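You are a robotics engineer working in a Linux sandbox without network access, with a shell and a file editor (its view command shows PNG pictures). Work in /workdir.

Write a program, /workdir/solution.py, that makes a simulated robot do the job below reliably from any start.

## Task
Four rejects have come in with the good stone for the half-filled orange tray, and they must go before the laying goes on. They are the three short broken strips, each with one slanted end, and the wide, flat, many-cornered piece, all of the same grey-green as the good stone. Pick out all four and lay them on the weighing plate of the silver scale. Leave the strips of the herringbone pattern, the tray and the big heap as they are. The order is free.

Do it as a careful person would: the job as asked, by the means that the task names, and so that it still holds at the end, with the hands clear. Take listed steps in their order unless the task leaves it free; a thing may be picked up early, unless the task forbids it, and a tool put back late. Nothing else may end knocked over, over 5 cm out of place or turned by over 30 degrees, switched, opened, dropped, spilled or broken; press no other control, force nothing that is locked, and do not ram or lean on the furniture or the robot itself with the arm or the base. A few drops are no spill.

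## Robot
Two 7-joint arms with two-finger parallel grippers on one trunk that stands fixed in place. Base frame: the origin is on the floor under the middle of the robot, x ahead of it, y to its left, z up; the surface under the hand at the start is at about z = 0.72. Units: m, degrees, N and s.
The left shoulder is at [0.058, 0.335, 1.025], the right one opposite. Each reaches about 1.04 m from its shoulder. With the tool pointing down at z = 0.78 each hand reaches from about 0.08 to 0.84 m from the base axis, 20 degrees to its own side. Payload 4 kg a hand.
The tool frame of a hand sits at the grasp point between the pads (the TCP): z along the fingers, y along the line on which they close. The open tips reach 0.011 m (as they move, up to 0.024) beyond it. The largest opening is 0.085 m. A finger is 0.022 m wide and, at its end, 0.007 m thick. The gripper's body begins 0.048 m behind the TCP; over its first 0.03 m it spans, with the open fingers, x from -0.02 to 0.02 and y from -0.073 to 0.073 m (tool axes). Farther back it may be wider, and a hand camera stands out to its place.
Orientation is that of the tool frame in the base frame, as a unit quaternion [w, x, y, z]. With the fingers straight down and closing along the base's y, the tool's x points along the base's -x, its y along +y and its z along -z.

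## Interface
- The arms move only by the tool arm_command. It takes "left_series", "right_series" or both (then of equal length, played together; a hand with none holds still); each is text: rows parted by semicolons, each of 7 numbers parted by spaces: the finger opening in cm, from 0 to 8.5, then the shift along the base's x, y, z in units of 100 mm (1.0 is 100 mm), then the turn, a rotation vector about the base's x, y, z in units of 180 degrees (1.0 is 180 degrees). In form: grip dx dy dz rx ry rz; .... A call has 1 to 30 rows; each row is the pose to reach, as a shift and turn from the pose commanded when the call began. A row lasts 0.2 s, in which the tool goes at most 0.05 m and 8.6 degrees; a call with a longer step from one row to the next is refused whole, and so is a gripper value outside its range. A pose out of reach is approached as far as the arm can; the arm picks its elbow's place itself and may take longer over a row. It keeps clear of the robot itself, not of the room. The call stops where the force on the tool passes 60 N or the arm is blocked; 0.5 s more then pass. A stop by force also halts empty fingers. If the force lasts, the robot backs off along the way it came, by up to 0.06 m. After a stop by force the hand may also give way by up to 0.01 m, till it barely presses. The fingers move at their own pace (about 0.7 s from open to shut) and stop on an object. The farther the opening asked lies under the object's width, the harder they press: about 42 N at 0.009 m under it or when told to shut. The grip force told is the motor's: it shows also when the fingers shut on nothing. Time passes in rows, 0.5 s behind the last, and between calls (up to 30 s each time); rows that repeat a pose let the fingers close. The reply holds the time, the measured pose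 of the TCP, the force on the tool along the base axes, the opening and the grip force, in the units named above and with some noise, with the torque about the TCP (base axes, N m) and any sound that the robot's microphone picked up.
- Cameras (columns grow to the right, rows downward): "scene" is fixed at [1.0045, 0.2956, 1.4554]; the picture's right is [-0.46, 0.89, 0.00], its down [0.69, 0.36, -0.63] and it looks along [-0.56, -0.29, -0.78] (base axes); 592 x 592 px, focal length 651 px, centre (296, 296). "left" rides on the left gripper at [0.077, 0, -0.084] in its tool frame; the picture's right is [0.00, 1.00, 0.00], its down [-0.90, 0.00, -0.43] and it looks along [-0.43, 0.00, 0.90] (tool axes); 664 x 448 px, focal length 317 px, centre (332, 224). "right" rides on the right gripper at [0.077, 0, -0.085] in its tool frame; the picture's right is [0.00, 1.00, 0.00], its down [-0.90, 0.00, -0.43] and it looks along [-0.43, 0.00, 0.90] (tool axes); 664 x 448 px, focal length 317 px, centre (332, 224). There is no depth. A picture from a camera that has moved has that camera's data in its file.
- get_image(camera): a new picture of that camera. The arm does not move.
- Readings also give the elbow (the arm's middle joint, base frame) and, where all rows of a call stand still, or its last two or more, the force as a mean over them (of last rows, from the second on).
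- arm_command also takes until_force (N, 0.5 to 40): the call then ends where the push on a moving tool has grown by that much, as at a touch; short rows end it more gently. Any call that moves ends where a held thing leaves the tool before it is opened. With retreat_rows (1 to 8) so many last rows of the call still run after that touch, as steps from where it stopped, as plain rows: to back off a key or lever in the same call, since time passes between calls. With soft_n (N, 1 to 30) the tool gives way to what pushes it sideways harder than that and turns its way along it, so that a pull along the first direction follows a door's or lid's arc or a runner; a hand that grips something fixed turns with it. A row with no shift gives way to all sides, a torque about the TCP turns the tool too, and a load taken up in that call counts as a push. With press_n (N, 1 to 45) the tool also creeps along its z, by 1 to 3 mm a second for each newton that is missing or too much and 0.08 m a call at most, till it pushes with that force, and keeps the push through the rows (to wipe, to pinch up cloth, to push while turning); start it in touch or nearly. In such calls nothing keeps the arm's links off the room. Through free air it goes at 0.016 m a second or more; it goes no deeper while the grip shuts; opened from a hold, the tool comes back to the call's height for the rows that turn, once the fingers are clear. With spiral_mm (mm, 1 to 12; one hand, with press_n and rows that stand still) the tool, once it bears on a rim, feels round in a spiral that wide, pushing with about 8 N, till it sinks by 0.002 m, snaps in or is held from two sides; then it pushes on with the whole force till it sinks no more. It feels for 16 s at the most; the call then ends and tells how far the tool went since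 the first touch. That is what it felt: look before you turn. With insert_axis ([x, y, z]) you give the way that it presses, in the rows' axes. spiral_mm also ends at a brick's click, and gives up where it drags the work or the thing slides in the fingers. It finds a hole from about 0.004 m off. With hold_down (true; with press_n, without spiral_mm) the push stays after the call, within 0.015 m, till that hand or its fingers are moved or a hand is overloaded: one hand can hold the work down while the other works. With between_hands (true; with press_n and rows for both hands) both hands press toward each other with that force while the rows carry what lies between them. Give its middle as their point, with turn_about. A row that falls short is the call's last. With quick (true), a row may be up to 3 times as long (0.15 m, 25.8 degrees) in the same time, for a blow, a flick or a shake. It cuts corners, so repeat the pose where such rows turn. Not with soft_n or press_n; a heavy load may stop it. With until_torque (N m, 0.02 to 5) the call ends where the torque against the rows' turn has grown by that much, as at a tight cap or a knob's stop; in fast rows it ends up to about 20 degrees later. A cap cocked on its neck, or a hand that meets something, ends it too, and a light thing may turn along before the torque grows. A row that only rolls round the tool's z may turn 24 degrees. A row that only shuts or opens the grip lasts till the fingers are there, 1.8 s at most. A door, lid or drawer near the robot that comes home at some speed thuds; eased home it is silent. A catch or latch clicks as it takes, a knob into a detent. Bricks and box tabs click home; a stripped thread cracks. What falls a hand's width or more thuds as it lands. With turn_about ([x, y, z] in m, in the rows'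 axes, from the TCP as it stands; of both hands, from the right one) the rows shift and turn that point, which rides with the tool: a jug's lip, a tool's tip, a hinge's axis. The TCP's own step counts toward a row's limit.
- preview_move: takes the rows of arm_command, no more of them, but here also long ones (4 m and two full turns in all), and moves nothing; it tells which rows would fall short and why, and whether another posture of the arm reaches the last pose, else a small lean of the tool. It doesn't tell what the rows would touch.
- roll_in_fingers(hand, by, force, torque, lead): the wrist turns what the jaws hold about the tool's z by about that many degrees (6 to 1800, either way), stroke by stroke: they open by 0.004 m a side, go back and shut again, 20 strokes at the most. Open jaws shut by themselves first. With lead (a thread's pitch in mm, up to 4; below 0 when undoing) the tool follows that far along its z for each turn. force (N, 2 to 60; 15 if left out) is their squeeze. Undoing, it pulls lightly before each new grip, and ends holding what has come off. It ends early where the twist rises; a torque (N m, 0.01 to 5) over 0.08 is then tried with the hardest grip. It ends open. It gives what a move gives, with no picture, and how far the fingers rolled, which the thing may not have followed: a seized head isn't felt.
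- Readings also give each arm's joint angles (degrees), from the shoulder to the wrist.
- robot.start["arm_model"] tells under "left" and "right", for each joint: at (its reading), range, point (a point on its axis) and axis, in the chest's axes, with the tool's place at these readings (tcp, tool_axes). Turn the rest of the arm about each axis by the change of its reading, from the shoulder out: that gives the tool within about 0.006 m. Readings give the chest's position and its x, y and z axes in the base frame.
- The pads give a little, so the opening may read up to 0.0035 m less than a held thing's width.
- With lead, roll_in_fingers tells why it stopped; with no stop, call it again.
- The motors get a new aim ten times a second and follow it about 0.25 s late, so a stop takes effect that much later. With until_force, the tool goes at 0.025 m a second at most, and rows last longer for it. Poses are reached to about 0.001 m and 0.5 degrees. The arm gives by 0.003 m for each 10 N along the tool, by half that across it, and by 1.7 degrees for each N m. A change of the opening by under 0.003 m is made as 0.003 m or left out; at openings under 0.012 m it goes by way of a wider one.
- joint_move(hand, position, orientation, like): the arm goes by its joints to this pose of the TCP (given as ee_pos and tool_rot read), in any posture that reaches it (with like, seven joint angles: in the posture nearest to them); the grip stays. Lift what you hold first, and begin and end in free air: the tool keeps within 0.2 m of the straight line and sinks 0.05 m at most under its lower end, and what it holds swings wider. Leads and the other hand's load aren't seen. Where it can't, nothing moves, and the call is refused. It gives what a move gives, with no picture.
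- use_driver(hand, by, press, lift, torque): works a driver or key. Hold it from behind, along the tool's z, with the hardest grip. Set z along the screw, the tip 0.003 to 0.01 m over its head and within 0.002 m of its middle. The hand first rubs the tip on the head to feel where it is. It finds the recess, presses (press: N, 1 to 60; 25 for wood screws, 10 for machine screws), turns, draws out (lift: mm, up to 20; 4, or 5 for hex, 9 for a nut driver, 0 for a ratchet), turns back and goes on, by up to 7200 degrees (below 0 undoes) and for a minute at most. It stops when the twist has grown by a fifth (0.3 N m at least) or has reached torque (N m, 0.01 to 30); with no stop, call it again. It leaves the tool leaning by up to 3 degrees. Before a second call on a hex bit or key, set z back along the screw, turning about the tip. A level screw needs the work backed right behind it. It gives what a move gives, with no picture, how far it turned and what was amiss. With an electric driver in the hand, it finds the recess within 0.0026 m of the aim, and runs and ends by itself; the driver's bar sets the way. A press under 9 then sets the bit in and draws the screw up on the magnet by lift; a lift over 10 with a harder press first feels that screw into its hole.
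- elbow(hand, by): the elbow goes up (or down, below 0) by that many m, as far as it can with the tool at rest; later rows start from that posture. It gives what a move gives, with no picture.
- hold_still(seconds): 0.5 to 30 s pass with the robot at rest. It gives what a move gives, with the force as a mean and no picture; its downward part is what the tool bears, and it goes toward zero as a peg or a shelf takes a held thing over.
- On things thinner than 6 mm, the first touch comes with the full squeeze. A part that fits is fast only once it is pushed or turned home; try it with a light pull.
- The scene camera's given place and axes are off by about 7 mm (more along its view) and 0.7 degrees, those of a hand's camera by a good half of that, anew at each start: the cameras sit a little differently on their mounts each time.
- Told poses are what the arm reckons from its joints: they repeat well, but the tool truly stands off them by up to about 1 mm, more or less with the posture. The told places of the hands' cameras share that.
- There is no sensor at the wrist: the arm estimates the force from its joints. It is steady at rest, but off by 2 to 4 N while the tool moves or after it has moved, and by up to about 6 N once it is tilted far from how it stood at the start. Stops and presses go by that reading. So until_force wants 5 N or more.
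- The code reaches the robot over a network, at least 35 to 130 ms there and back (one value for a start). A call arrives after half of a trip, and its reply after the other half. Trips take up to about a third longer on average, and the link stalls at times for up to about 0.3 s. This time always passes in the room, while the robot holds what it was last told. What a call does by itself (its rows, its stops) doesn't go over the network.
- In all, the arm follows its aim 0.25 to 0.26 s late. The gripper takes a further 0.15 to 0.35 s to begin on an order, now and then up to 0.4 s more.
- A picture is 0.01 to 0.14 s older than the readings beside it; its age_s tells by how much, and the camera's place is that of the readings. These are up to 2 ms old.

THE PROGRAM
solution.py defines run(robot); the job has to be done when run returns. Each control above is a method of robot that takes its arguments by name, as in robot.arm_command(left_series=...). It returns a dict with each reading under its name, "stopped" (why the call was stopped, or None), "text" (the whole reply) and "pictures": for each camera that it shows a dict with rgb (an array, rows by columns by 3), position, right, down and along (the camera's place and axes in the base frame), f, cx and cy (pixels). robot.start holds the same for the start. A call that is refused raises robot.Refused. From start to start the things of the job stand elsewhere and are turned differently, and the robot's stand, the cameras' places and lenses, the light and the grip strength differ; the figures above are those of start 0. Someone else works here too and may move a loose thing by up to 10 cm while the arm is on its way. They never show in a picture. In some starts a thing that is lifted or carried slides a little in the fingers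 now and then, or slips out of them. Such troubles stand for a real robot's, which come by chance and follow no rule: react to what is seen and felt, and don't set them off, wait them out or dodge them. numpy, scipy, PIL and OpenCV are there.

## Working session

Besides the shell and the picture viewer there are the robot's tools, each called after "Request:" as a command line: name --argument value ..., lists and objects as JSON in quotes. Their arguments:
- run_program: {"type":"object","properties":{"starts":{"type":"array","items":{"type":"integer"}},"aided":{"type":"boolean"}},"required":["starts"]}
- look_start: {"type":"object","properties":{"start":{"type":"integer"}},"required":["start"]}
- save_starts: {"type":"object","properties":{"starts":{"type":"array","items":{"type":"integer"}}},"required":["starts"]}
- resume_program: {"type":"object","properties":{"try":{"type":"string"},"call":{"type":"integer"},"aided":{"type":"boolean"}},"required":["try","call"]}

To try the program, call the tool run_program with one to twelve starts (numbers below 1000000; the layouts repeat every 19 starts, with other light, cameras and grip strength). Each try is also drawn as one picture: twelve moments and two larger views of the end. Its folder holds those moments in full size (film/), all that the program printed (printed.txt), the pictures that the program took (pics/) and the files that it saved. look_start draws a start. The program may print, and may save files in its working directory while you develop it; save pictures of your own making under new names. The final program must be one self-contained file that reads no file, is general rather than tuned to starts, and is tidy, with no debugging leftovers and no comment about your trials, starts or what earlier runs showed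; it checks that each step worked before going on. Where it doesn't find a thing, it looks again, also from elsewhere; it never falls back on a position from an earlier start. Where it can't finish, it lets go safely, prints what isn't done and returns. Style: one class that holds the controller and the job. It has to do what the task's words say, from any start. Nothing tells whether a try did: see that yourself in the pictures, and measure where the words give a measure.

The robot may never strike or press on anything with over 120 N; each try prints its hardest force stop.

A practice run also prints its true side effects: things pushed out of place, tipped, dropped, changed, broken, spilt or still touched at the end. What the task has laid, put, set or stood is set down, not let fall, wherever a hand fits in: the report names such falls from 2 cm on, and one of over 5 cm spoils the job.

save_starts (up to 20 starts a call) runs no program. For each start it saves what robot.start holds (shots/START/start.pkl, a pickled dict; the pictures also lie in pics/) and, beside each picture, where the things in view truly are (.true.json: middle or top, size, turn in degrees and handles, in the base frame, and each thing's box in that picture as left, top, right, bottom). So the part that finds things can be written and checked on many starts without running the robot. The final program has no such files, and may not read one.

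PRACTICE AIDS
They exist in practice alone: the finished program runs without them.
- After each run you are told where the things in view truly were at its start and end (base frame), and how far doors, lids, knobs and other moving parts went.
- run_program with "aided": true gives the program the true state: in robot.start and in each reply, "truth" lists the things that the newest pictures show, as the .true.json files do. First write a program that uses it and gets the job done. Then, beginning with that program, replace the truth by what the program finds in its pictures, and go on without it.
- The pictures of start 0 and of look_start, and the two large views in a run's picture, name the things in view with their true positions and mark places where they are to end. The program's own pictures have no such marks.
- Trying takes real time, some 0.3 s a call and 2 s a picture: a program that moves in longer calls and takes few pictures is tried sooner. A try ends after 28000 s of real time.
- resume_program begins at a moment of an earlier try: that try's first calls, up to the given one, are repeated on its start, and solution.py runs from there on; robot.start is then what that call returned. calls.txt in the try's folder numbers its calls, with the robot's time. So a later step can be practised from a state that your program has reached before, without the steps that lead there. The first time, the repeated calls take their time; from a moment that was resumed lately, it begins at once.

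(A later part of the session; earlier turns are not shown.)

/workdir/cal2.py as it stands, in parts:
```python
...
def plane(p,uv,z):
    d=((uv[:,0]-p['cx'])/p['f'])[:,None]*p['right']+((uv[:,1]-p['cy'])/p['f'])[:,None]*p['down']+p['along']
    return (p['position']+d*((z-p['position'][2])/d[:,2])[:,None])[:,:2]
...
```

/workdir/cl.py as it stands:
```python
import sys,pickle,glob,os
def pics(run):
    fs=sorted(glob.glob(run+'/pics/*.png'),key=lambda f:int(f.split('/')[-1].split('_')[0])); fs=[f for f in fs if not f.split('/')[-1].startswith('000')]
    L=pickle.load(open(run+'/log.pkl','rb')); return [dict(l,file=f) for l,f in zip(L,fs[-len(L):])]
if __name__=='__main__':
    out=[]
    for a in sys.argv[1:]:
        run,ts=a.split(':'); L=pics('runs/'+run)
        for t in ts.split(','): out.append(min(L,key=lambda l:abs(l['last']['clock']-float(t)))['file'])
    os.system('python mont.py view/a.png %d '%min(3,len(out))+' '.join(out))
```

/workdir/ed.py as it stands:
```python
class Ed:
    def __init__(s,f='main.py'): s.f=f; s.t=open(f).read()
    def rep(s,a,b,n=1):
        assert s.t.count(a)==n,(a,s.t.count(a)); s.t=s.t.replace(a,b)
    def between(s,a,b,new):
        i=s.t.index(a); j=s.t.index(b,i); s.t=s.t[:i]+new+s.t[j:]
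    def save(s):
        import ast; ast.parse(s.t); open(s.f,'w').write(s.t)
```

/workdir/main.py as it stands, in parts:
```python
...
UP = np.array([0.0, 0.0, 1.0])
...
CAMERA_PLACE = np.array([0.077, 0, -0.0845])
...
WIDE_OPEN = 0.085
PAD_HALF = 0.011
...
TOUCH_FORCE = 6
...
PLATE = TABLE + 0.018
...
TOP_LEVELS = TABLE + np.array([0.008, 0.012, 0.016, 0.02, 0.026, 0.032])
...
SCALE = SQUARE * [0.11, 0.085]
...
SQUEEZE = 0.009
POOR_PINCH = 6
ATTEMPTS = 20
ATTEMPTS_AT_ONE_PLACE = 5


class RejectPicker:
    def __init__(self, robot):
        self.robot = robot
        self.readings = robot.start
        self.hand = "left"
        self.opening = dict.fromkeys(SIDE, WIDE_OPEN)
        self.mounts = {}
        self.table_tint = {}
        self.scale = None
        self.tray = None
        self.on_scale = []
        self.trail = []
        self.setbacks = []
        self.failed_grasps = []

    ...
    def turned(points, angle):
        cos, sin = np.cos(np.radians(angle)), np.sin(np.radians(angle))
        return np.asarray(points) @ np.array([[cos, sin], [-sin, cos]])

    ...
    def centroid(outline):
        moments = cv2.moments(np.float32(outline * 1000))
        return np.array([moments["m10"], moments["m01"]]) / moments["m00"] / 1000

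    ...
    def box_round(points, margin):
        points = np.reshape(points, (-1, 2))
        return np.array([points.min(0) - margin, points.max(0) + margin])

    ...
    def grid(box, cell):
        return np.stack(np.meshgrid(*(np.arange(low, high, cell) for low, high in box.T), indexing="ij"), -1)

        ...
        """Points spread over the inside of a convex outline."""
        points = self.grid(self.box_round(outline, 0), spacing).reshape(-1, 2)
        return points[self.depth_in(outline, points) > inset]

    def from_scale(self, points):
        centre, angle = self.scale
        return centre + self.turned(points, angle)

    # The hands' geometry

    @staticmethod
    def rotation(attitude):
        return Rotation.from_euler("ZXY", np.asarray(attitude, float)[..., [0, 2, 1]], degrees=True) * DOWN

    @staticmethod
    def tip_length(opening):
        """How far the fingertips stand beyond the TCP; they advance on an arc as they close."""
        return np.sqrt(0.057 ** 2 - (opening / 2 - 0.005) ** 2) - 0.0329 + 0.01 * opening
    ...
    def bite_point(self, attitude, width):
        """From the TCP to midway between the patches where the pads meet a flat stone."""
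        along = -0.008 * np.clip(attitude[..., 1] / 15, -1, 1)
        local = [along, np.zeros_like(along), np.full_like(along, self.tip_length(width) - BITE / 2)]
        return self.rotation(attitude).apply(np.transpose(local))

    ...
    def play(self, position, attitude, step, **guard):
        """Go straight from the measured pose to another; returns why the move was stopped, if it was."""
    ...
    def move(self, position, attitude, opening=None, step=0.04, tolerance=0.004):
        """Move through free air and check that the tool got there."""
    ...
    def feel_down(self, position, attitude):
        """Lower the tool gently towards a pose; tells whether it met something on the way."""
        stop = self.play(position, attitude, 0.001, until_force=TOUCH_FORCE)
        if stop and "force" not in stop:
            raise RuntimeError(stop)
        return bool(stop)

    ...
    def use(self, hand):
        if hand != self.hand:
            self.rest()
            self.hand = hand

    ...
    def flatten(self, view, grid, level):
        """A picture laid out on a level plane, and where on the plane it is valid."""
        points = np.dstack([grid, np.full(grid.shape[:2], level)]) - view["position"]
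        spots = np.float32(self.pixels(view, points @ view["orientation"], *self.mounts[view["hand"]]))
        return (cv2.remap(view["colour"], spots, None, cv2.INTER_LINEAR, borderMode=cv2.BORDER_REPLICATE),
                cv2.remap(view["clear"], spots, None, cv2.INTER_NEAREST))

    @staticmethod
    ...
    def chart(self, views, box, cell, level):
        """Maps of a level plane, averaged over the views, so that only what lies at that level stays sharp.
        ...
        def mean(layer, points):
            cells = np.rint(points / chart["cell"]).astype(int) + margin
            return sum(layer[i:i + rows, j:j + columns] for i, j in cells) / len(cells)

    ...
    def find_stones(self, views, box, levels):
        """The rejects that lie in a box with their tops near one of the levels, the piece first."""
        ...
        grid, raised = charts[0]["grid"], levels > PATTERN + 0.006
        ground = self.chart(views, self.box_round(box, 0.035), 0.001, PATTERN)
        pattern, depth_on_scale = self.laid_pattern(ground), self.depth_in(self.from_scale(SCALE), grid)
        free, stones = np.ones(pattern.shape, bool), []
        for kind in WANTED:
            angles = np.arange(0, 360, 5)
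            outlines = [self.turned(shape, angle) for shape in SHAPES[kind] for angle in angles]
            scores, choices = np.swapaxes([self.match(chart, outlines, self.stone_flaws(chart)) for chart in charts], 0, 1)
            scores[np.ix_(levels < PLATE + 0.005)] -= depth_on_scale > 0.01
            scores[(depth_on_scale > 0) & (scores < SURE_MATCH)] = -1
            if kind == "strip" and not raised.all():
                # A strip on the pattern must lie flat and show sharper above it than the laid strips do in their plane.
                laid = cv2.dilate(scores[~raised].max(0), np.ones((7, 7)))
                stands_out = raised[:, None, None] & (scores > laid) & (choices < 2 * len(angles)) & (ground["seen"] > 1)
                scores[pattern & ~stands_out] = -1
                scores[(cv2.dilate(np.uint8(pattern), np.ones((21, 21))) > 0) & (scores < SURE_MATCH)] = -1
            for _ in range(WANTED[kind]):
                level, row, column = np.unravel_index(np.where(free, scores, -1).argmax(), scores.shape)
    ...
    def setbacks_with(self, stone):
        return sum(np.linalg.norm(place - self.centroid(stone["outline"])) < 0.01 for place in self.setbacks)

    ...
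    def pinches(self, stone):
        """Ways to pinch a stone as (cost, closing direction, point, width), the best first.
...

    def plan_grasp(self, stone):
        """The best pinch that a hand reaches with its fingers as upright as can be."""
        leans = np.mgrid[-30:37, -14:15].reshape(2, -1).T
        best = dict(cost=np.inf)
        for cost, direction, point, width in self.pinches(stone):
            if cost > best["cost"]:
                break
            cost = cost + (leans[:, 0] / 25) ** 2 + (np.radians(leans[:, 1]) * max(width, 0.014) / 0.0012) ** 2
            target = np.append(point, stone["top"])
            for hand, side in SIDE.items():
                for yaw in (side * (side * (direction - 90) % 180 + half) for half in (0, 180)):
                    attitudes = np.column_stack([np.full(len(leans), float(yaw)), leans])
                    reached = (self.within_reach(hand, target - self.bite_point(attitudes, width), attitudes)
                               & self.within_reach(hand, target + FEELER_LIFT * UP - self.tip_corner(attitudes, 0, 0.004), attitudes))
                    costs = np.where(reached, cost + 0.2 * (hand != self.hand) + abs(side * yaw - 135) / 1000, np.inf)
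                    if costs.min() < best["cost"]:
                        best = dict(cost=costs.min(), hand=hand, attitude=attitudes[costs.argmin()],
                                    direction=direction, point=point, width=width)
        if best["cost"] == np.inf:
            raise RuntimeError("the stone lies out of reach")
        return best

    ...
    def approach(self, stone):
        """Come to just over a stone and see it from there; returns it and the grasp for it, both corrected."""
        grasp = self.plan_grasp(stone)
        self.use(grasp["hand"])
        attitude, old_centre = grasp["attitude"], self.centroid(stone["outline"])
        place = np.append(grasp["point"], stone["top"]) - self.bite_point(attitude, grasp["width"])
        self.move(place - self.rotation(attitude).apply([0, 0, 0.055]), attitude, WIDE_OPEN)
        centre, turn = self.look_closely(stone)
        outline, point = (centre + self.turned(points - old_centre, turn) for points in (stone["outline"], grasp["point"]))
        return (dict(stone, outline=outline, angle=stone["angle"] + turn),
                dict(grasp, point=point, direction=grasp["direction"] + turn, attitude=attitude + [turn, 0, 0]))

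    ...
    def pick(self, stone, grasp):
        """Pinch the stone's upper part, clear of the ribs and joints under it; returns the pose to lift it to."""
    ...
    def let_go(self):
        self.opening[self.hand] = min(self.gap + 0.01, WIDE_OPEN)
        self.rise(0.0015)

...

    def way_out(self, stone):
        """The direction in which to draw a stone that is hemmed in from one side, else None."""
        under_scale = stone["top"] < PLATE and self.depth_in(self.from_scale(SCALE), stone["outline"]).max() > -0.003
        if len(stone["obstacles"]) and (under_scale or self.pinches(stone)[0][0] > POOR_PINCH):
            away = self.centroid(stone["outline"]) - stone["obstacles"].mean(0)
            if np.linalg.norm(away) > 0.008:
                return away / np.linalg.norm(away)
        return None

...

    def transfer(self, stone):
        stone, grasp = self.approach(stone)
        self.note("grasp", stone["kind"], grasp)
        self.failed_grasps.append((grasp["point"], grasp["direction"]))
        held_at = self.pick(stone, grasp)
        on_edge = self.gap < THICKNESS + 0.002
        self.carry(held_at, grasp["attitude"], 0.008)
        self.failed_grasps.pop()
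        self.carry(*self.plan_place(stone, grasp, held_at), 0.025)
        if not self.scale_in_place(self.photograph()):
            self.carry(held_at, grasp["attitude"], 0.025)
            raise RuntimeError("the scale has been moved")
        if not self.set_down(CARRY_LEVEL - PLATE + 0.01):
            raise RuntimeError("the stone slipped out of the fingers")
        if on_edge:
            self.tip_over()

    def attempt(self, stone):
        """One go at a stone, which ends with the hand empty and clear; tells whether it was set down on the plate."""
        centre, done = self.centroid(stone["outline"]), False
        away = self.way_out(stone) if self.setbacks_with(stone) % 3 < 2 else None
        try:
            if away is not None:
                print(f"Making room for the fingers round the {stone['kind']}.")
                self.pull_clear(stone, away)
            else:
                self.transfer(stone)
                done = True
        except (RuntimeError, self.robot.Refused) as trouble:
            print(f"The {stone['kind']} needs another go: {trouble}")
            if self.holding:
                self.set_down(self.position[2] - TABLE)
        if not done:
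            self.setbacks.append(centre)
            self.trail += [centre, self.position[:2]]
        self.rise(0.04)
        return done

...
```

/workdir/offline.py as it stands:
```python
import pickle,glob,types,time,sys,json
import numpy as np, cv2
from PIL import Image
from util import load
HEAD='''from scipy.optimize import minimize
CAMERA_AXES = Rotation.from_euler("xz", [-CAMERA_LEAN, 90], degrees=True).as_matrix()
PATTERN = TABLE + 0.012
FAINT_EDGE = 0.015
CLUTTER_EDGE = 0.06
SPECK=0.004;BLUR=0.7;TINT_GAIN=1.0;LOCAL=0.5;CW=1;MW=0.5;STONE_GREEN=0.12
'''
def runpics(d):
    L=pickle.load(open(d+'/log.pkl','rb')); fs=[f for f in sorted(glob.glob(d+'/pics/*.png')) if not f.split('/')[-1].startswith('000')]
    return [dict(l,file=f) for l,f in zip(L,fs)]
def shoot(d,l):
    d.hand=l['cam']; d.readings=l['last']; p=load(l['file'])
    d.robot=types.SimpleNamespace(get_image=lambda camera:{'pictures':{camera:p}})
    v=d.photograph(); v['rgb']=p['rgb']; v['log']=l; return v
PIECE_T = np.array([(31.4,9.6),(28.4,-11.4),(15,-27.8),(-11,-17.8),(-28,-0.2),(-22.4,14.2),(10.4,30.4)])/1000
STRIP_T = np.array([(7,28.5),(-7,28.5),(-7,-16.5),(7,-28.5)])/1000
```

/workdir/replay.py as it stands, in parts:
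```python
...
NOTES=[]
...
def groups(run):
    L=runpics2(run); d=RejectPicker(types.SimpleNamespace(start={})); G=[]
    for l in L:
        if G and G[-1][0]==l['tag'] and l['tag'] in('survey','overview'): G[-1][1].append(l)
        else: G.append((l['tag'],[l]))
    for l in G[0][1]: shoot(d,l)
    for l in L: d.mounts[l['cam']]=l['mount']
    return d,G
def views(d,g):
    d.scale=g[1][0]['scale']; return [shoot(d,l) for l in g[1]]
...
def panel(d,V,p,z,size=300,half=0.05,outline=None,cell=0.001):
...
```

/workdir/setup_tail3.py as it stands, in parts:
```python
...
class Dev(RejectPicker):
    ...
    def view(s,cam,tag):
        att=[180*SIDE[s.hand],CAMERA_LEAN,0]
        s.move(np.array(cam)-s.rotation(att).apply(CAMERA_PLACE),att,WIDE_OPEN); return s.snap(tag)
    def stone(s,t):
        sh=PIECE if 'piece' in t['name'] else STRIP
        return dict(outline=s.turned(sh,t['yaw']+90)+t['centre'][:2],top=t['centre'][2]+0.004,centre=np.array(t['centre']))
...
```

Request:
run_program --starts '[120,121,122,123,124,125]'

```text
start 120: the program ran to its end; ended at 511 s after 276 calls; force stops 0; side effects: none; picture: runs/028_start120/film.png
truly, at the start (base frame, m): broken stone strip middle [0.728, 0.158, 0.729], turned -90.0 degrees; bench scale pan top [0.548, -0.05, 0.738], turned -90.0 degrees; broken stone strip middle [0.732, 0.067, 0.728], turned -90.0 degrees; broken stone strip middle [0.738, -0.023, 0.729], turned -90.0 degrees; broken stone piece middle [0.818, 0.091, 0.736], turned -90.0 degrees; bench scale tare button middle [0.444, -0.105, 0.739], slid to -0.0 (shut 0.0, open 0.002); bench scale middle [0.53, -0.05, 0.729], turned -90.0 degrees; laid stone strip middle [0.785, -0.068, 0.728], turned 48.0 degrees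; laid stone strip middle [0.809, -0.067, 0.728], turned 48.0 degrees; laid stone strip middle [0.794, -0.015, 0.728], turned -42.0 degrees; laid stone strip middle [0.833, -0.066, 0.728], turned 48.0 degrees; laid stone strip middle [0.818, -0.014, 0.728], turned -42.0 degrees; laid stone strip middle [0.856, -0.064, 0.728], turned 48.0 degrees; laid stone strip middle [0.783, 0.195, 0.728], turned -42.0 degrees; laid stone strip middle [0.774, 0.142, 0.728], turned 48.0 degrees; laid stone strip middle [0.78, 0.037, 0.728], turned 48.0 degrees
truly, at the end (base frame, m): broken stone strip middle [0.516, -0.087, 0.742], turned -92.0 degrees; bench scale pan top [0.548, -0.05, 0.738], turned -90.0 degrees; broken stone strip middle [0.604, -0.09, 0.742], turned -92.0 degrees; broken stone strip middle [0.574, -0.063, 0.742], turned -92.0 degrees; broken stone piece middle [0.545, -0.016, 0.742], turned -87.0 degrees; bench scale tare button middle [0.444, -0.105, 0.739], slid to -0.0 (shut 0.0, open 0.002); bench scale middle [0.53, -0.05, 0.729], turned -90.0 degrees; laid stone strip middle [0.783, 0.195, 0.728], turned -42.0 degrees
truly, parts that move: bench scale tare button slides from 0 (shut) to 2 (open) mm: -0 at the start, -0 to -0 on the way, -0 at the end
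The strip needs another go: test drop at [ 0.598 -0.059  0.789]
The strip needs another go: test drop at [0.701 0.048 0.787]
The strip needs another go: test drop at [0.677 0.102 0.787]
The piece needs another go: test drop at [0.708 0.048 0.787]
Making room for the fingers round the strip.
The piece needs another go: the fingers did not close on the stone
Making room for the fingers round the strip.
The piece needs another go: the fingers did not close on the stone
All four rejects lie on the weighing plate.

start 121: the program ran to its end; ended at 658 s after 395 calls; force stops 0; side effects: none; picture: runs/028_start121/film.png
truly, at the start (base frame, m): broken stone strip middle [0.778, 0.158, 0.729], turned -90.0 degrees; bench scale pan top [0.598, -0.05, 0.738], turned -90.0 degrees; broken stone strip middle [0.782, 0.067, 0.728], turned -90.0 degrees; broken stone strip middle [0.788, -0.023, 0.729], turned -90.0 degrees; broken stone piece middle [0.868, 0.091, 0.736], turned -90.0 degrees; bench scale tare button middle [0.494, -0.105, 0.739], slid to -0.0 (shut 0.0, open 0.002); bench scale middle [0.58, -0.05, 0.729], turned -90.0 degrees; laid stone strip middle [0.824, 0.142, 0.728], turned 48.0 degrees; laid stone strip middle [0.833, 0.195, 0.728], turned -42.0 degrees; laid stone strip middle [0.848, 0.143, 0.728], turned 48.0 degrees; laid stone strip middle [0.839, 0.09, 0.728], turned -42.0 degrees; laid stone strip middle [0.857, 0.197, 0.728], turned -42.0 degrees; laid stone strip middle [0.835, -0.068, 0.728], turned 48.0 degrees; laid stone strip middle [0.83, 0.037, 0.728], turned 48.0 degrees; laid stone strip middle [0.872, 0.145, 0.728], turned 48.0 degrees; laid stone strip middle [0.844, -0.015, 0.728], turned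 -42.0 degrees
truly, at the end (base frame, m): broken stone strip middle [0.615, -0.029, 0.742], turned -85.0 degrees; bench scale pan top [0.598, -0.05, 0.738], turned -90.0 degrees; broken stone strip middle [0.566, -0.089, 0.742], turned -90.0 degrees; broken stone strip middle [0.701, -0.06, 0.727], turned -76.0 degrees; broken stone piece middle [0.574, -0.017, 0.742], turned -71.0 degrees; bench scale tare button middle [0.494, -0.105, 0.739], slid to -0.0 (shut 0.0, open 0.002); bench scale middle [0.58, -0.05, 0.729], turned -90.0 degrees
truly, parts that move: bench scale tare button slides from 0 (shut) to 2 (open) mm: -0 at the start, -0 to -0 on the way, -0 at the end
The strip needs another go: test drop at [ 0.689 -0.052  0.79 ]
The strip needs another go: test drop at [0.708 0.019 0.79 ]
The strip needs another go: test drop at [ 0.62  -0.024  0.789]
The piece needs another go: test drop at [0.808 0.071 0.787]
Making room for the fingers round the strip.
Making room for the fingers round the piece.
The piece needs another go: the fingers did not close on the stone
Making room for the fingers round the strip.
Making room for the fingers round the strip.
The strip needs another go: there is no stone under the fingers
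Making room for the fingers round the strip.
Making room for the fingers round the strip.
Not done; not on the plate: 1 strip

start 122: the program ran to its end; ended at 432 s after 218 calls; force stops 0; side effects: none; picture: runs/028_start122/film.png
truly, at the start (base frame, m): broken stone strip middle [0.728, 0.108, 0.729], turned -90.0 degrees; bench scale pan top [0.548, -0.1, 0.738], turned -90.0 degrees; broken stone strip middle [0.732, 0.017, 0.728], turned -90.0 degrees; broken stone strip middle [0.738, -0.073, 0.729], turned -90.0 degrees; broken stone piece middle [0.818, 0.041, 0.736], turned -90.0 degrees; bench scale tare button middle [0.444, -0.155, 0.739], slid to -0.0 (shut 0.0, open 0.002); bench scale middle [0.53, -0.1, 0.729], turned -90.0 degrees; laid stone strip middle [0.785, -0.118, 0.728], turned 48.0 degrees; laid stone strip middle [0.809, -0.117, 0.728], turned 48.0 degrees; laid stone strip middle [0.794, -0.065, 0.728], turned -42.0 degrees; laid stone strip middle [0.832, -0.116, 0.728], turned 48.0 degrees; laid stone strip middle [0.818, -0.064, 0.728], turned -42.0 degrees; laid stone strip middle [0.856, -0.114, 0.728], turned 48.0 degrees; laid stone strip middle [0.78, -0.013, 0.728], turned 48.0 degrees; laid stone strip middle [0.842, -0.062, 0.728], turned -42.0 degrees; laid stone strip middle [0.803, -0.012, 0.728], turned 48.0 degrees
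truly, at the end (base frame, m): broken stone strip middle [0.548, -0.138, 0.742], turned -90.0 degrees; bench scale pan top [0.548, -0.1, 0.738], turned -90.0 degrees; broken stone strip middle [0.593, -0.072, 0.742], turned -96.0 degrees; broken stone strip middle [0.518, -0.137, 0.742], turned -90.0 degrees; broken stone piece middle [0.544, -0.067, 0.742], turned -90.0 degrees; bench scale tare button middle [0.444, -0.155, 0.739], slid to -0.0 (shut 0.0, open 0.002); bench scale middle [0.53, -0.1, 0.729], turned -90.0 degrees
truly, parts that move: bench scale tare button slides from 0 (shut) to 2 (open) mm: -0 at the start, -0 to -0 on the way, -0 at the end
The strip needs another go: test drop at [ 0.735 -0.07   0.788]
The strip needs another go: test drop at [ 0.606 -0.071  0.789]
The strip needs another go: test drop at [0.646 0.015 0.787]
The piece needs another go: test drop at [0.782 0.027 0.786]
Making room for the fingers round the strip.
All four rejects lie on the weighing plate.

start 123: the program ran to its end; ended at 505 s after 297 calls; force stops 0; side effects: none; picture: runs/028_start123/film.png
truly, at the start (base frame, m): broken stone strip middle [0.728, 0.108, 0.729], turned -90.0 degrees; bench scale pan top [0.548, -0.1, 0.738], turned -90.0 degrees; broken stone strip middle [0.732, 0.018, 0.728], turned -90.0 degrees; broken stone strip middle [0.738, -0.073, 0.729], turned -90.0 degrees; broken stone piece middle [0.818, 0.042, 0.736], turned -90.0 degrees; bench scale tare button middle [0.444, -0.155, 0.739], slid to -0.0 (shut 0.0, open 0.002); bench scale middle [0.53, -0.1, 0.729], turned -90.0 degrees; laid stone strip middle [0.783, 0.145, 0.728], turned -42.0 degrees; laid stone strip middle [0.785, -0.118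, 0.728], turned 48.0 degrees; laid stone strip middle [0.774, 0.092, 0.728], turned 48.0 degrees; laid stone strip middle [0.807, 0.147, 0.728], turned -42.0 degrees; laid stone strip middle [0.809, -0.117, 0.728], turned 48.0 degrees; laid stone strip middle [0.798, 0.093, 0.728], turned 48.0 degrees; laid stone strip middle [0.794, -0.065, 0.728], turned -42.0 degrees; laid stone strip middle [0.789, 0.04, 0.728], turned -42.0 degrees; laid stone strip middle [0.831, 0.148, 0.728], turned -42.0 degrees
truly, at the end (base frame, m): broken stone strip middle [0.517, -0.138, 0.742], turned -90.0 degrees; bench scale pan top [0.548, -0.1, 0.738], turned -90.0 degrees; broken stone strip middle [0.648, -0.057, 0.724], turned -74.0 degrees; broken stone strip middle [0.591, -0.118, 0.742], turned -71.0 degrees; broken stone piece middle [0.546, -0.071, 0.742], turned -42.0 degrees; bench scale tare button middle [0.444, -0.155, 0.739], slid to -0.0 (shut 0.0, open 0.002); bench scale middle [0.53, -0.1, 0.729], turned -90.0 degrees
truly, parts that move: bench scale tare button slides from 0 (shut) to 2 (open) mm: -0 at the start, -0 to -0 on the way, -0 at the end
The strip needs another go: test drop at [ 0.587 -0.114  0.788]
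The strip needs another go: test drop at [ 0.639 -0.046  0.789]
The strip needs another go: test drop at [ 0.621 -0.013  0.787]
The piece needs another go: test drop at [ 0.66  -0.022  0.787]
Making room for the fingers round the strip.
Making room for the fingers round the strip.
Not done; not on the plate: 1 strip

start 124: the program ran to its end; ended at 529 s after 294 calls; force stops 0; side effects: none; picture: runs/028_start124/film.png
truly, at the start (base frame, m): broken stone strip middle [0.728, 0.108, 0.729], turned -90.0 degrees; bench scale pan top [0.548, -0.1, 0.738], turned -90.0 degrees; broken stone strip middle [0.732, 0.017, 0.728], turned -90.0 degrees; broken stone strip middle [0.738, -0.073, 0.729], turned -90.0 degrees; broken stone piece middle [0.818, 0.041, 0.736], turned -90.0 degrees; bench scale tare button middle [0.444, -0.155, 0.739], slid to -0.0 (shut 0.0, open 0.002); bench scale middle [0.53, -0.1, 0.729], turned -90.0 degrees; laid stone strip middle [0.785, -0.118, 0.728], turned 48.0 degrees; laid stone strip middle [0.783, 0.145, 0.728], turned -42.0 degrees; laid stone strip middle [0.774, 0.092, 0.728], turned 48.0 degrees; laid stone strip middle [0.809, -0.117, 0.728], turned 48.0 degrees; laid stone strip middle [0.794, -0.065, 0.728], turned -42.0 degrees; laid stone strip middle [0.807, 0.147, 0.728], turned -42.0 degrees; laid stone strip middle [0.78, -0.013, 0.728], turned 48.0 degrees; laid stone strip middle [0.798, 0.093, 0.728], turned 48.0 degrees; laid stone strip middle [0.832, -0.116, 0.728], turned 48.0 degrees
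truly, at the end (base frame, m): broken stone strip middle [0.516, -0.138, 0.742], turned -91.0 degrees; bench scale pan top [0.548, -0.1, 0.738], turned -90.0 degrees; broken stone strip middle [0.577, -0.141, 0.742], turned -91.0 degrees; broken stone strip middle [0.55, -0.139, 0.742], turned -89.0 degrees; broken stone piece middle [0.547, -0.067, 0.742], turned -85.0 degrees; bench scale tare button middle [0.444, -0.155, 0.739], slid to -0.0 (shut 0.0, open 0.002); bench scale middle [0.53, -0.1, 0.729], turned -90.0 degrees
truly, parts that move: bench scale tare button slides from 0 (shut) to 2 (open) mm: -0 at the start, -0 to -0 on the way, -0 at the end
The strip needs another go: test drop at [ 0.73  -0.07   0.788]
The strip needs another go: test drop at [0.723 0.013 0.789]
The strip needs another go: test drop at [ 0.612 -0.024  0.787]
The piece needs another go: test drop at [ 0.655 -0.023  0.786]
Making room for the fingers round the piece.
The piece needs another go: the fingers did not close on the stone
The piece needs another go: the fingers did not close on the stone
The piece needs another go: the fingers did not close on the stone
All four rejects lie on the weighing plate.

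start 125: the program ran to its end; ended at 698 s after 436 calls; force stops 0; side effects: broken stone strip was let fall 3 cm into its place; picture: runs/028_start125/film.png
truly, at the start (base frame, m): broken stone strip middle [0.728, 0.108, 0.729], turned -90.0 degrees; bench scale pan top [0.548, -0.1, 0.738], turned -90.0 degrees; broken stone strip middle [0.732, 0.017, 0.728], turned -90.0 degrees; broken stone strip middle [0.738, -0.073, 0.729], turned -90.0 degrees; broken stone piece middle [0.818, 0.041, 0.736], turned -90.0 degrees; bench scale tare button middle [0.444, -0.155, 0.739], slid to -0.0 (shut 0.0, open 0.002); bench scale middle [0.53, -0.1, 0.729], turned -90.0 degrees; laid stone strip middle [0.785, -0.118, 0.728], turned 48.0 degrees; laid stone strip middle [0.783, 0.145, 0.728], turned -42.0 degrees; laid stone strip middle [0.794, -0.065, 0.728], turned -42.0 degrees; laid stone strip middle [0.809, -0.117, 0.728], turned 48.0 degrees; laid stone strip middle [0.807, 0.147, 0.728], turned -42.0 degrees; laid stone strip middle [0.78, -0.013, 0.728], turned 48.0 degrees; laid stone strip middle [0.774, 0.092, 0.728], turned 48.0 degrees; laid stone strip middle [0.818, -0.064, 0.728], turned -42.0 degrees; laid stone strip middle [0.832, -0.116, 0.728], turned 48.0 degrees
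truly, at the end (base frame, m): broken stone strip middle [0.517, -0.138, 0.742], turned -91.0 degrees; bench scale pan top [0.548, -0.1, 0.738], turned -90.0 degrees; broken stone strip middle [0.604, -0.068, 0.742], turned -90.0 degrees; broken stone strip middle [0.647, -0.1, 0.724], turned -100.0 degrees; broken stone piece middle [0.547, -0.067, 0.742], turned -87.0 degrees; bench scale tare button middle [0.444, -0.155, 0.739], slid to -0.0 (shut 0.0, open 0.002); bench scale middle [0.53, -0.1, 0.729], turned -90.0 degrees
truly, parts that move: bench scale tare button slides from 0 (shut) to 2 (open) mm: -0 at the start, -0 to -0 on the way, -0 at the end
The strip needs another go: test drop at [ 0.65  -0.095  0.788]
The strip needs another go: test drop at [ 0.61  -0.067  0.789]
The strip needs another go: test drop at [0.655 0.026 0.788]
The piece needs another go: test drop at [0.795 0.03  0.787]
Making room for the fingers round the strip.
The strip needs another go: there is no stone under the fingers
Making room for the fingers round the strip.
The strip needs another go: there is no stone under the fingers
The strip needs another go: there is no stone under the fingers
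The strip needs another go: there is no stone under the fingers
Making room for the fingers round the strip.
The strip needs another go: there is no stone under the fingers
Making room for the fingers round the strip.
The strip needs another go: there is no stone under the fingers
Not done; not on the plate: 1 strip
```

```bash
cd /workdir; for i in 121 123 125; do echo == $i; grep -v "scale\|down" runs/028_start$i/notes.txt | awk '$1>330 && ($2!="cand" || ($4>0.15 && $(NF-1)!=0.746))' | cut -c1-110 | tail -22; grep "pull_clear<attempt" runs/028_start$i/moves.txt | grep "l pull_clear\|r pull_clear" | cut -c1-190 | sed 's/<attempt<clear_rejects//' | tail -5; done
```

```text
== 121
344.2 shut [-0.0002 -0.0002 -0] 0.0144
349.0 in place 114 1
365.2 close 1.153 [0.0013 0.0008] 3
365.2 grasp piece {cost=0.7612 hand=left attitude=[138 16 0] direction=48 point=[0.8118 0.0689] width=0.0488}
373.6 top 0.7344 0.736
380.5 shut [0.0012 0.0005 0.0023] 0.0504
386.6 in place 118 1
408.8 cand strip 0.3088 [0.7019 -0.0594] 0.732 3
417.2 close 0.6769 [-0.0013 0.0007] 1
425.1 top 0.7346 0.732
445.5 cand strip 0.3322 [0.7019 -0.0591] 0.732 3
462.6 close 0.3272 [-0.0013 0.0007] 8
462.6 grasp strip {cost=16.13 hand=right attitude=[-164 0 0] direction=106 point=[0.7219 -0.0744] width=0.0133
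471.6 top 0.7232 0.732
497.9 cand strip 0.3118 [0.7019 -0.0586] 0.732 3
506.4 close 0.5796 [-0.0013 -0.0003] 3
514.0 top 0.7345 0.732
534.6 cand strip 0.2684 [0.7019 -0.0592] 0.732 3
543.2 close 0.6372 [-0.0013 -0.0003] 3
550.7 top 0.7346 0.732
570.6 cand strip 0.292 [0.7019 -0.0596] 0.732 3
620.5 cand strip 0.163 [0.7 -0.053] 0.736 2
428.0 l pull_clear [0.7245 -0.0698 0.7599] miss [-4.8  1.7 -2.3] datt [-0.1  0.3 -0.1] F [0.3, -1.4, 0.4] gap 0.0 17.5 
515.2 l pull_clear [0.7073 -0.0676 0.7578] miss [0.6 0.3 2.1] datt [0. 0. 0.] F [-0.2, -0.1, 2.0] gap 0.0 17.5 
517.2 l pull_clear [0.7251 -0.0725 0.7599] miss [-5.5  1.3 -2.2] datt [ 0.4  0.3 -0.3] F [-0.5, 1.3, -1.1] gap 0.0 18.0 
551.9 l pull_clear [0.7075 -0.0671 0.7581] miss [0.1 0.  1.7] datt [ 0.   0.  -0.2] F [1.0, -1.5, 3.3] gap 0.0 16.0 
554.1 l pull_clear [0.7253 -0.0704 0.7598] miss [-2.2  0.8 -2.1] datt [ 0.   0.3 -0.4] F [0.3, 0.9, -0.5] gap 0.0 16.1 
== 123
332.4 cand strip 0.6068 [0.6156 0.016] 0.728 0
332.4 cand strip 0.3378 [0.5906 -0.113] 0.752 1
332.4 cand strip 0.1599 [0.6486 -0.053] 0.732 1
341.1 close 0.6229 [-0.0003 0.0007] -3
348.9 top 0.7284 0.728
355.7 shut [-0 -0.0002 0.0009] 0.0144
374.1 cand strip 0.6562 [0.6149 0.0329] 0.728 0
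383.0 close 0.7135 [0.0002 0.0002] 4
383.0 grasp strip {cost=0.035 hand=left attitude=[104 0 0] direction=14 point=[0.6146 0.0362] width=0.014}
390.9 top 0.7285 0.728
398.9 shut [0.0002 -0.0002 0.0003] 0.0144
404.4 in place 128 1
272.9 l pull_clear [0.6116 0.029 0.7594] miss [-0.2  0.1  0.1] datt [0. 0. 0.] F [0.5, -0.2, 0.7] gap 0.0149 32.6 
357.7 l pull_clear [0.6142 0.0375 0.7485] miss [-0.2 -0.2 -0.2] datt [-0.  -0.1 -0.1] F [-0.2, -0.3, 2.1] gap 0.0144 33.3 
== 125
340.6 cand strip 0.2993 [0.6491 -0.1014] 0.728 1
346.9 close 0.7479 [-0.0013 0.0012] -1
355.5 top 0.7198 0.728
371.6 cand strip 0.2628 [0.648 -0.0997] 0.728 1
378.1 close 0.7208 [-0.0003 -0.0003] -1
378.1 grasp strip {cost=15.39 hand=left attitude=[177 6 0] direction=87 point=[0.6624 -0.1004] width=0.0547}
386.9 top 0.7199 0.728
403.0 cand strip 0.3889 [0.7738 -0.0205] 0.74 1
403.0 cand strip 0.2901 [0.6488 -0.1005] 0.728 1
420.7 close 0.5351 [0.0043 0.0028] -2
420.7 grasp strip {cost=0.4304 hand=right attitude=[-137 12 0] direction=133 point=[0.7759 -0.0199] width=0.01
429.8 top 0.7325 0.74
511.7 cand strip 0.2656 [0.648 -0.0999] 0.728 1
545.1 close 0.5599 [0.0002 -0.0003] -1
554.2 top 0.7197 0.728
573.5 cand strip 0.3064 [0.6488 -0.1008] 0.728 1
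580.7 close 0.5154 [-0.0008 0.0007] -2
589.9 top 0.7198 0.728
607.6 cand strip 0.2959 [0.6487 -0.1008] 0.728 1
659.4 cand strip 0.2874 [0.648 -0.1] 0.728 1
```

```bash
cd /workdir && python cl.py 028_start121:417.2,395,400 028_start123:325 028_start125:346.9,335; python - <<'EOF'
from PIL import Image
im=Image.open('/workdir/view/a.png'); im.resize((im.width*3//4,im.height*3//4)).save('/workdir/view/a.png')
EOF
```

```text
(no output)
```

View /workdir/view/a.png

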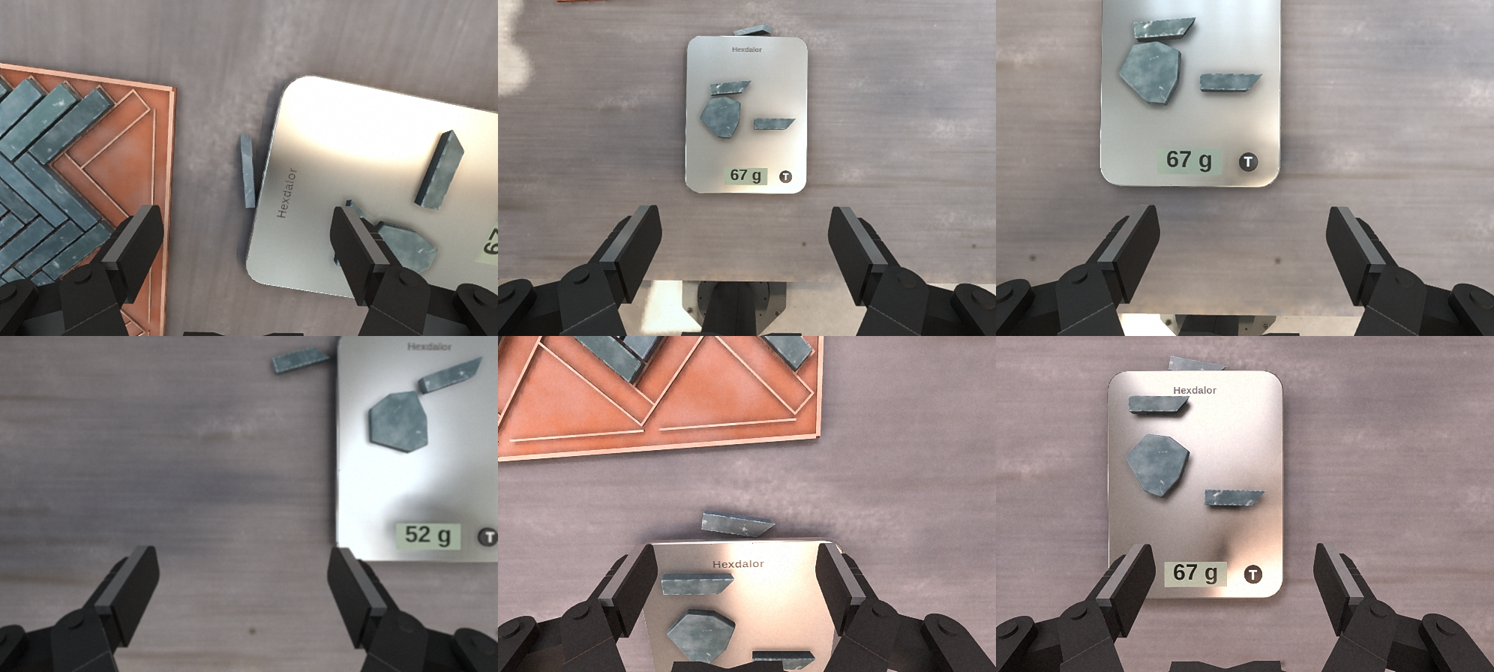

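```bash
cd /workdir && cat replay.py; cat t7.py
```

```text
from offline import *
exec(open('main.py').read()); src=open('dev_tail.py').read(); exec(src[src.index('def _fmt'):src.index('RejectPicker.note')])
NOTES=[]
RejectPicker.note=lambda s,*a: NOTES.append(' '.join(map(_fmt,a)))
def runpics2(d):
    L=pickle.load(open(d+'/log.pkl','rb')); fs=[f for f in sorted(glob.glob(d+'/pics/*.png')) if not f.split('/')[-1].startswith('000')]
    return [dict(l,file=f) for l,f in zip(L,fs)]
def groups(run):
    L=runpics2(run); d=RejectPicker(types.SimpleNamespace(start={})); G=[]
    for l in L:
        if G and G[-1][0]==l['tag'] and l['tag'] in('survey','overview'): G[-1][1].append(l)
        else: G.append((l['tag'],[l]))
    for l in G[0][1]: shoot(d,l)
    for l in L: d.mounts[l['cam']]=l['mount']
    return d,G
def views(d,g):
    d.scale=g[1][0]['scale']; return [shoot(d,l) for l in g[1]]
def ortho(d,V,grid,z):
    ims=[];ws=[]
    for v in V:
        a,b=d.flatten(v,grid,z); ims.append(a*b[...,None]); ws.append(b)
    return np.uint8(np.clip(np.exp(np.sum(ims,0)/np.maximum(np.sum(ws,0),1)[...,None])-20,0,255))[...,::-1]
def panel(d,V,p,z,size=300,half=0.05,outline=None,cell=0.001):
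    c=d.chart(V,d.box_round(np.array(p),half),cell,z); row=[]
    for im in (ortho(d,V,c['grid'],z),np.abs(c['edge']),c['clutter'],c['tint']/0.3+0.3):
        if im.ndim==2: im=cv2.cvtColor(np.uint8(np.clip(im,0,1)*255),cv2.COLOR_GRAY2BGR)
        im=cv2.resize(im,(size,size),interpolation=cv2.INTER_NEAREST)
        if outline is not None and not row: cv2.polylines(im,[np.int32(((outline-c['grid'][0,0])/cell+0.5)[:,::-1]*size/len(c['grid']))],True,(0,0,255),1)
        row.append(im)
    return np.hstack(row)
from replay import *
import replay
replay.SURE_MATCH=0.1; WANTED.update(strip=4)
def work(run):
    d,G=groups(run); out=[]
    I=[g for g in G if g[0]=='inspect_scale']
    for g in I[::max(1,len(I)//5)]:
        V=views(d,g); NOTES.clear(); sc=d.find_scale(V,d.box_round(d.scale[0],0.12))
        if sc is None: out.append('%s noscale %s'%(run,NOTES)); continue
        d.scale=sc; d.find_stones(V,d.box_round(d.from_scale(SCALE),0),np.array([PLATE+THICKNESS]))
        r=[]
        for n in [n.split() for n in NOTES if n.startswith('cand')]:
            p=d.turned(np.array([float(n[3][1:]),float(n[4][:-1])])-sc[0],-sc[1])*1000
            if float(n[2])>0.22: r.append('%s%.2f(%.0f,%.0f)s%s'%(n[1][0],float(n[2]),*p,n[6]))
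        out.append('%s %s %s'%(run[5:],NOTES[0][6:18],' '.join(r)))
    return '\n'.join(out)
if __name__=='__main__':
    from multiprocessing import Pool
    cv2.setNumThreads(1)
    with Pool(2) as P:
        for r in P.imap(work,sorted(glob.glob(sys.argv[1]))): print(r,flush=True)
```

```bash
cd /workdir && cp main.py main_v2.py && cat > e.py <<'EOF'
from ed import Ed
e=Ed()
e.rep('''POOR_PINCH = 6
''','''POOR_PINCH = 6
FINGER_ROOM = 0.024
SCALE_SHIFT_LIMIT = 0.032
''')
e.rep('''        self.scale = None
        self.tray = None
''','''        self.scale = None
        self.scale_shift = 0.0
        self.tray = None
''')
e.rep('''    # The hands' geometry
''','''    def wall_beside(self, stone):
        """The direction from a stone to the scale's nearest wall, and the gap between them."""
        ways = self.turned([[1, 0], [0, 1], [-1, 0], [0, -1]], self.scale[1])
        gaps = (self.from_scale(SCALE) @ ways.T).min(0) - (stone["outline"] @ ways.T).max(0)
        return ways[gaps.argmax()], gaps.max()

    # The hands' geometry
''')
e.rep('''        return (cv2.remap(view["colour"], spots, None, cv2.INTER_LINEAR, borderMode=cv2.BORDER_REPLICATE),
                cv2.remap(view["clear"], spots, None, cv2.INTER_NEAREST))
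''','''        clear = cv2.remap(view["clear"], spots, None, cv2.INTER_NEAREST)
        if self.scale is not None and level < PLATE:
            eye = view["position"] + view["orientation"] @ self.mounts[view["hand"]][0]
            shadow = eye[:2] + (self.from_scale(SCALE) - eye[:2]) * (eye[2] - level) / (eye[2] - PLATE)
            cells = (shadow - grid[0, 0]) / (grid[1, 1] - grid[0, 0])
            cv2.fillConvexPoly(clear, np.int32(np.rint(cells[:, ::-1])), 0)
        return cv2.remap(view["colour"], spots, None, cv2.INTER_LINEAR, borderMode=cv2.BORDER_REPLICATE), clear
''')
e.rep('''"""A picture laid out on a level plane, and where on the plane it is valid."""''','''"""A picture laid out on a level plane, and where neither the fingers nor the scale hide that plane."""''')
e.rep('''            scores[np.ix_(levels < PLATE + 0.005)] -= depth_on_scale > 0.01
''','''            scores[levels < PLATE + 0.005] -= depth_on_scale > 0.01
''')
e.rep('''    def plan_grasp(self, stone):
        """The best pinch that a hand reaches with its fingers as upright as can be."""''','''    def plan_grasp(self, pinches, top):
        """The best of the pinches that a hand reaches with its fingers as upright as can be."""''')
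e.rep("in self.pinches(stone):\n            if cost","in pinches:\n            if cost")
e.rep('target = np.append(point, stone["top"])','target = np.append(point, top)')
e.rep('grasp = self.plan_grasp(stone)','grasp = self.plan_grasp(self.pinches(stone), stone["top"])')
e.between('    def way_out(self, stone):','    def transfer(self, stone):','''    def shift_scale(self, stone, distance):
        """Ease the scale away from a stone that lies against it, with the open fingers astride the stone."""
        inward, gap = self.wall_beside(stone)
        centre = self.centroid(stone["outline"])
        point = centre + inward * (((stone["outline"] - centre) @ inward).max() + gap - PAD_HALF - 0.008)
        grasp = self.plan_grasp([(0, np.degrees(np.arctan2(*inward[::-1])) + 90, point, WIDE_OPEN)], PLATE)
        self.use(grasp["hand"])
        attitude, ahead = grasp["attitude"], np.append(inward, 0)
        place = np.append(point, PLATE - 0.005) - self.bite_point(attitude, WIDE_OPEN)
        self.move(place + 0.05 * UP, attitude, WIDE_OPEN)
        self.move(place + 0.015 * UP, attitude, step=0.01)
        if self.feel_down(place, attitude):
            raise RuntimeError("a finger met something beside the scale")
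        self.scale_shift += distance
        self.play(place + (0.008 + distance) * ahead, attitude, 0.002, until_force=3 * TOUCH_FORCE)
        self.play(self.position - 0.006 * ahead, attitude, 0.004)

    def pull_clear(self, stone, away):
        """Slide a stone away from what stands beside it, in a pinch that would not do for lifting it."""
        self.pick(*self.approach(stone))
        self.play(self.position + np.append(0.018 * away, 0), self.attitude, 0.003, until_force=2 * TOUCH_FORCE)
        self.let_go()

    def make_room(self, stone):
        """Part a stone from what keeps the fingers from fitting round it; tells whether there was cause to."""
        gap = self.wall_beside(stone)[1] if stone["top"] < PLATE else np.inf
        if not len(stone["obstacles"]) or (gap > 0.003 and self.pinches(stone)[0][0] < POOR_PINCH):
            return False
        distance = min(FINGER_ROOM - gap, SCALE_SHIFT_LIMIT - self.scale_shift)
        away = self.centroid(stone["outline"]) - stone["obstacles"].mean(0)
        if distance > 0.008:
            print(f"Easing the scale away from the {stone['kind']}.")
            self.shift_scale(stone, distance)
        elif stone["flat"] and np.linalg.norm(away) > 0.008 and self.setbacks_with(stone) % 3 < 2:
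            print(f"Sliding the {stone['kind']} into the open.")
            self.pull_clear(stone, away / np.linalg.norm(away))
        else:
            return False
        return True

''')
e.rep('''        away = self.way_out(stone) if self.setbacks_with(stone) % 3 < 2 else None
        try:
            if away is not None:
                print(f"Making room for the fingers round the {stone['kind']}.")
                self.pull_clear(stone, away)
            else:
                self.transfer(stone)
''','''        try:
            if not self.make_room(stone):
                self.transfer(stone)
''')
e.save()
EOF
python e.py && cat > t8.py <<'EOF'
from replay import *
import time
for run in sys.argv[1:]:
    d,G=groups('runs/'+run)
    for g in [g for g in G if g[0]=='survey'][-3:]:
        V=views(d,g); NOTES.clear()
        box=d.box_round(d.from_scale([[0.12,0]]),0.1); t=time.time()
        S=d.find_stones(V,box,TOP_LEVELS)
        print(run,len(V),'%.0fs'%(time.time()-t),[n[5:] for n in NOTES if n.startswith('cand') and float(n.split()[2])>0.1 and '0.746' not in n], [round(d.wall_beside(s)[1],3) for s in S if s['top']<PLATE])
EOF
export OMP_NUM_THREADS=1; python t8.py 028_start121 028_start123 028_start125
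```

```text
028_start121 8 4s ['strip 0.33 [0.702 -0.0591] 0.732 3'] [np.float64(0.004)]
028_start121 8 4s ['strip 0.2665 [0.702 -0.059] 0.732 3'] [np.float64(0.002)]
028_start121 32 5s ['strip 0.1584 [0.701 -0.059] 0.732 3'] []
028_start123 8 4s [] []
028_start123 6 4s [] []
028_start123 28 4s ['strip 0.1448 [0.651 -0.053] 0.728 1'] []
028_start125 34 5s ['strip 0.3945 [0.648 -0.1001] 0.728 1'] [np.float64(-0.0)]
028_start125 8 4s ['strip 0.314 [0.649 -0.101] 0.728 1'] [np.float64(-0.002)]
028_start125 36 5s ['strip 0.4132 [0.648 -0.1] 0.728 1'] [np.float64(-0.003)]
```

```bash
cd /workdir && cat > t9.py <<'EOF'
from replay import *
rows=[]
for run,p,z,k in (('028_start121',(0.701,-0.06),0.732,-2),('028_start123',(0.648,-0.057),0.728,-2),('028_start123',(0.648,-0.057),0.728,-1)):
    d,G=groups('runs/'+run); g=[g for g in G if g[0]=='survey'][k]; V=views(d,g)
    print(run,d.scale,[tuple(np.round((v['position']+v['orientation']@CAMERA_PLACE)[:2],2)) for v in V][:8])
    rows.append(panel(d,V,p,z,size=260))
cv2.imwrite('view/a.png',np.vstack(rows))
EOF
export OMP_NUM_THREADS=1; python t9.py | sed 's/np.float64//g'
```

```text
028_start121 (array([ 0.581, -0.05 ]), (0.0)) [((0.49), (-0.11)), ((0.49), (-0.02)), ((0.57), (-0.02)), ((0.56), (-0.11)), ((0.64), (-0.11)), ((0.64), (-0.02)), ((0.71), (-0.02)), ((0.71), (-0.11))]
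028_start123 (array([ 0.531, -0.101]), (0.0)) [((0.4), (-0.02)), ((0.4), (0.08)), ((0.5), (0.08)), ((0.5), (-0.02)), ((0.6), (-0.02)), ((0.6), (0.08))]
028_start123 (array([ 0.531, -0.101]), (-0.5)) [((0.34), (-0.22)), ((0.34), (-0.07)), ((0.34), (0.08)), ((0.34), (0.15)), ((0.34), (0.15)), ((0.34), (0.08)), ((0.34), (-0.07)), ((0.34), (-0.22))]
```

View /workdir/view/a.png

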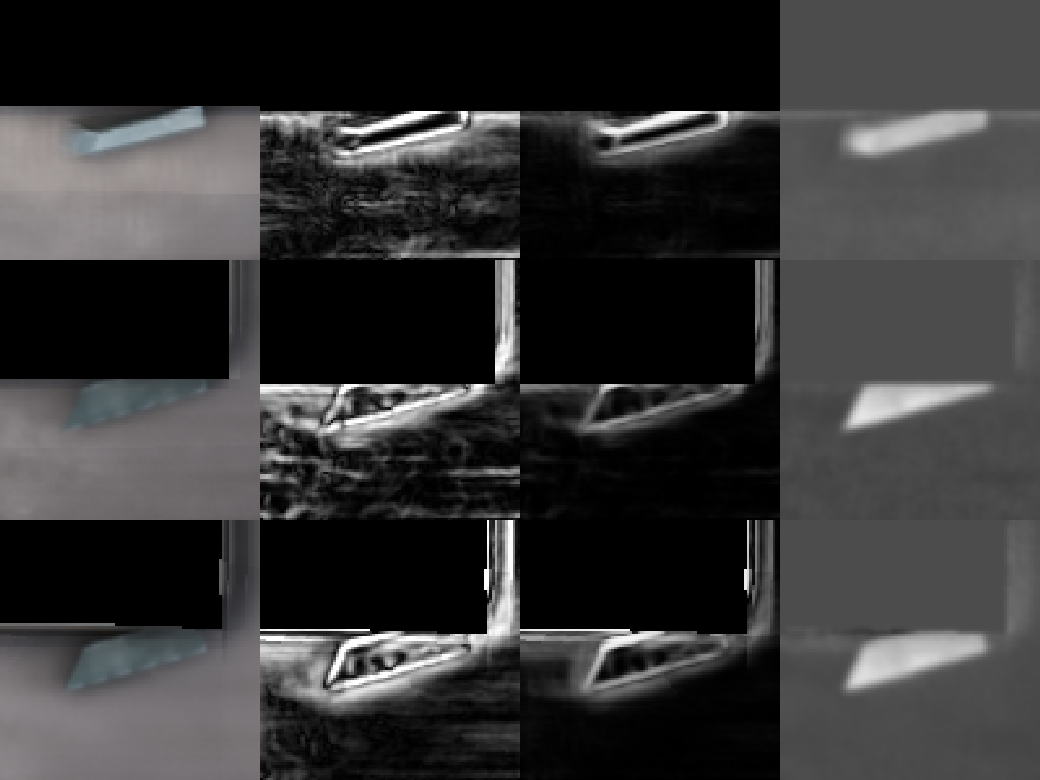

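```bash
cd /workdir && cat > e.py <<'EOF'
from ed import Ed
e=Ed()
e.rep('''        An outline fits when each of its sides runs along an edge and no flaws lie within it.
''','''        An outline fits when each of its sides runs along an edge and no flaws lie within it.
        Where the flaws have a say too, a hidden side counts as half found.
''')
e.rep('''        real, imaginary = chart["edge"].real.copy(), chart["edge"].imag.copy()
''','''        real, imaginary = chart["edge"].real.copy(), chart["edge"].imag.copy()
        doubt = np.float32(0 if flaws is None else 0.5) * (chart["seen"] == 0)
''')
e.rep("mean(real * np.cos(doubled) + imaginary * np.sin(doubled), points)","mean(real * np.cos(doubled) + imaginary * np.sin(doubled) + doubt, points)")
e.rep('''        return chart["clutter"] + 1 - np.clip(likeness, 0, 1) + (chart["seen"] == 0)
''','''        return np.where(chart["seen"] > 0, chart["clutter"] + 1 - np.clip(likeness, 0, 1), np.float32(0.55))
''')
e.save()
EOF
python e.py; export OMP_NUM_THREADS=1; python t8.py 028_start121 028_start123 028_start125 | sed 's/np.float64//g'
```

```text
028_start121 8 4s ['strip 0.33 [0.702 -0.0591] 0.732 3'] [(0.004)]
028_start121 8 4s ['strip 0.2733 [0.702 -0.059] 0.732 3'] [(-0.0)]
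028_start121 32 5s ['strip 0.1611 [0.701 -0.059] 0.732 3'] []
028_start123 8 4s ['strip 0.2402 [0.648 -0.059] 0.728 1'] [(-0.009)]
028_start123 6 4s ['strip 0.1962 [0.649 -0.06] 0.728 1'] []
028_start123 28 5s ['strip 0.1496 [0.648 -0.06] 0.728 1'] []
028_start125 34 5s ['strip 0.3945 [0.648 -0.1001] 0.728 1'] [(-0.0)]
028_start125 8 4s ['strip 0.4995 [0.648 -0.1] 0.728 1'] [(-0.003)]
028_start125 36 5s ['strip 0.5513 [0.648 -0.1] 0.728 1'] [(-0.003)]
```

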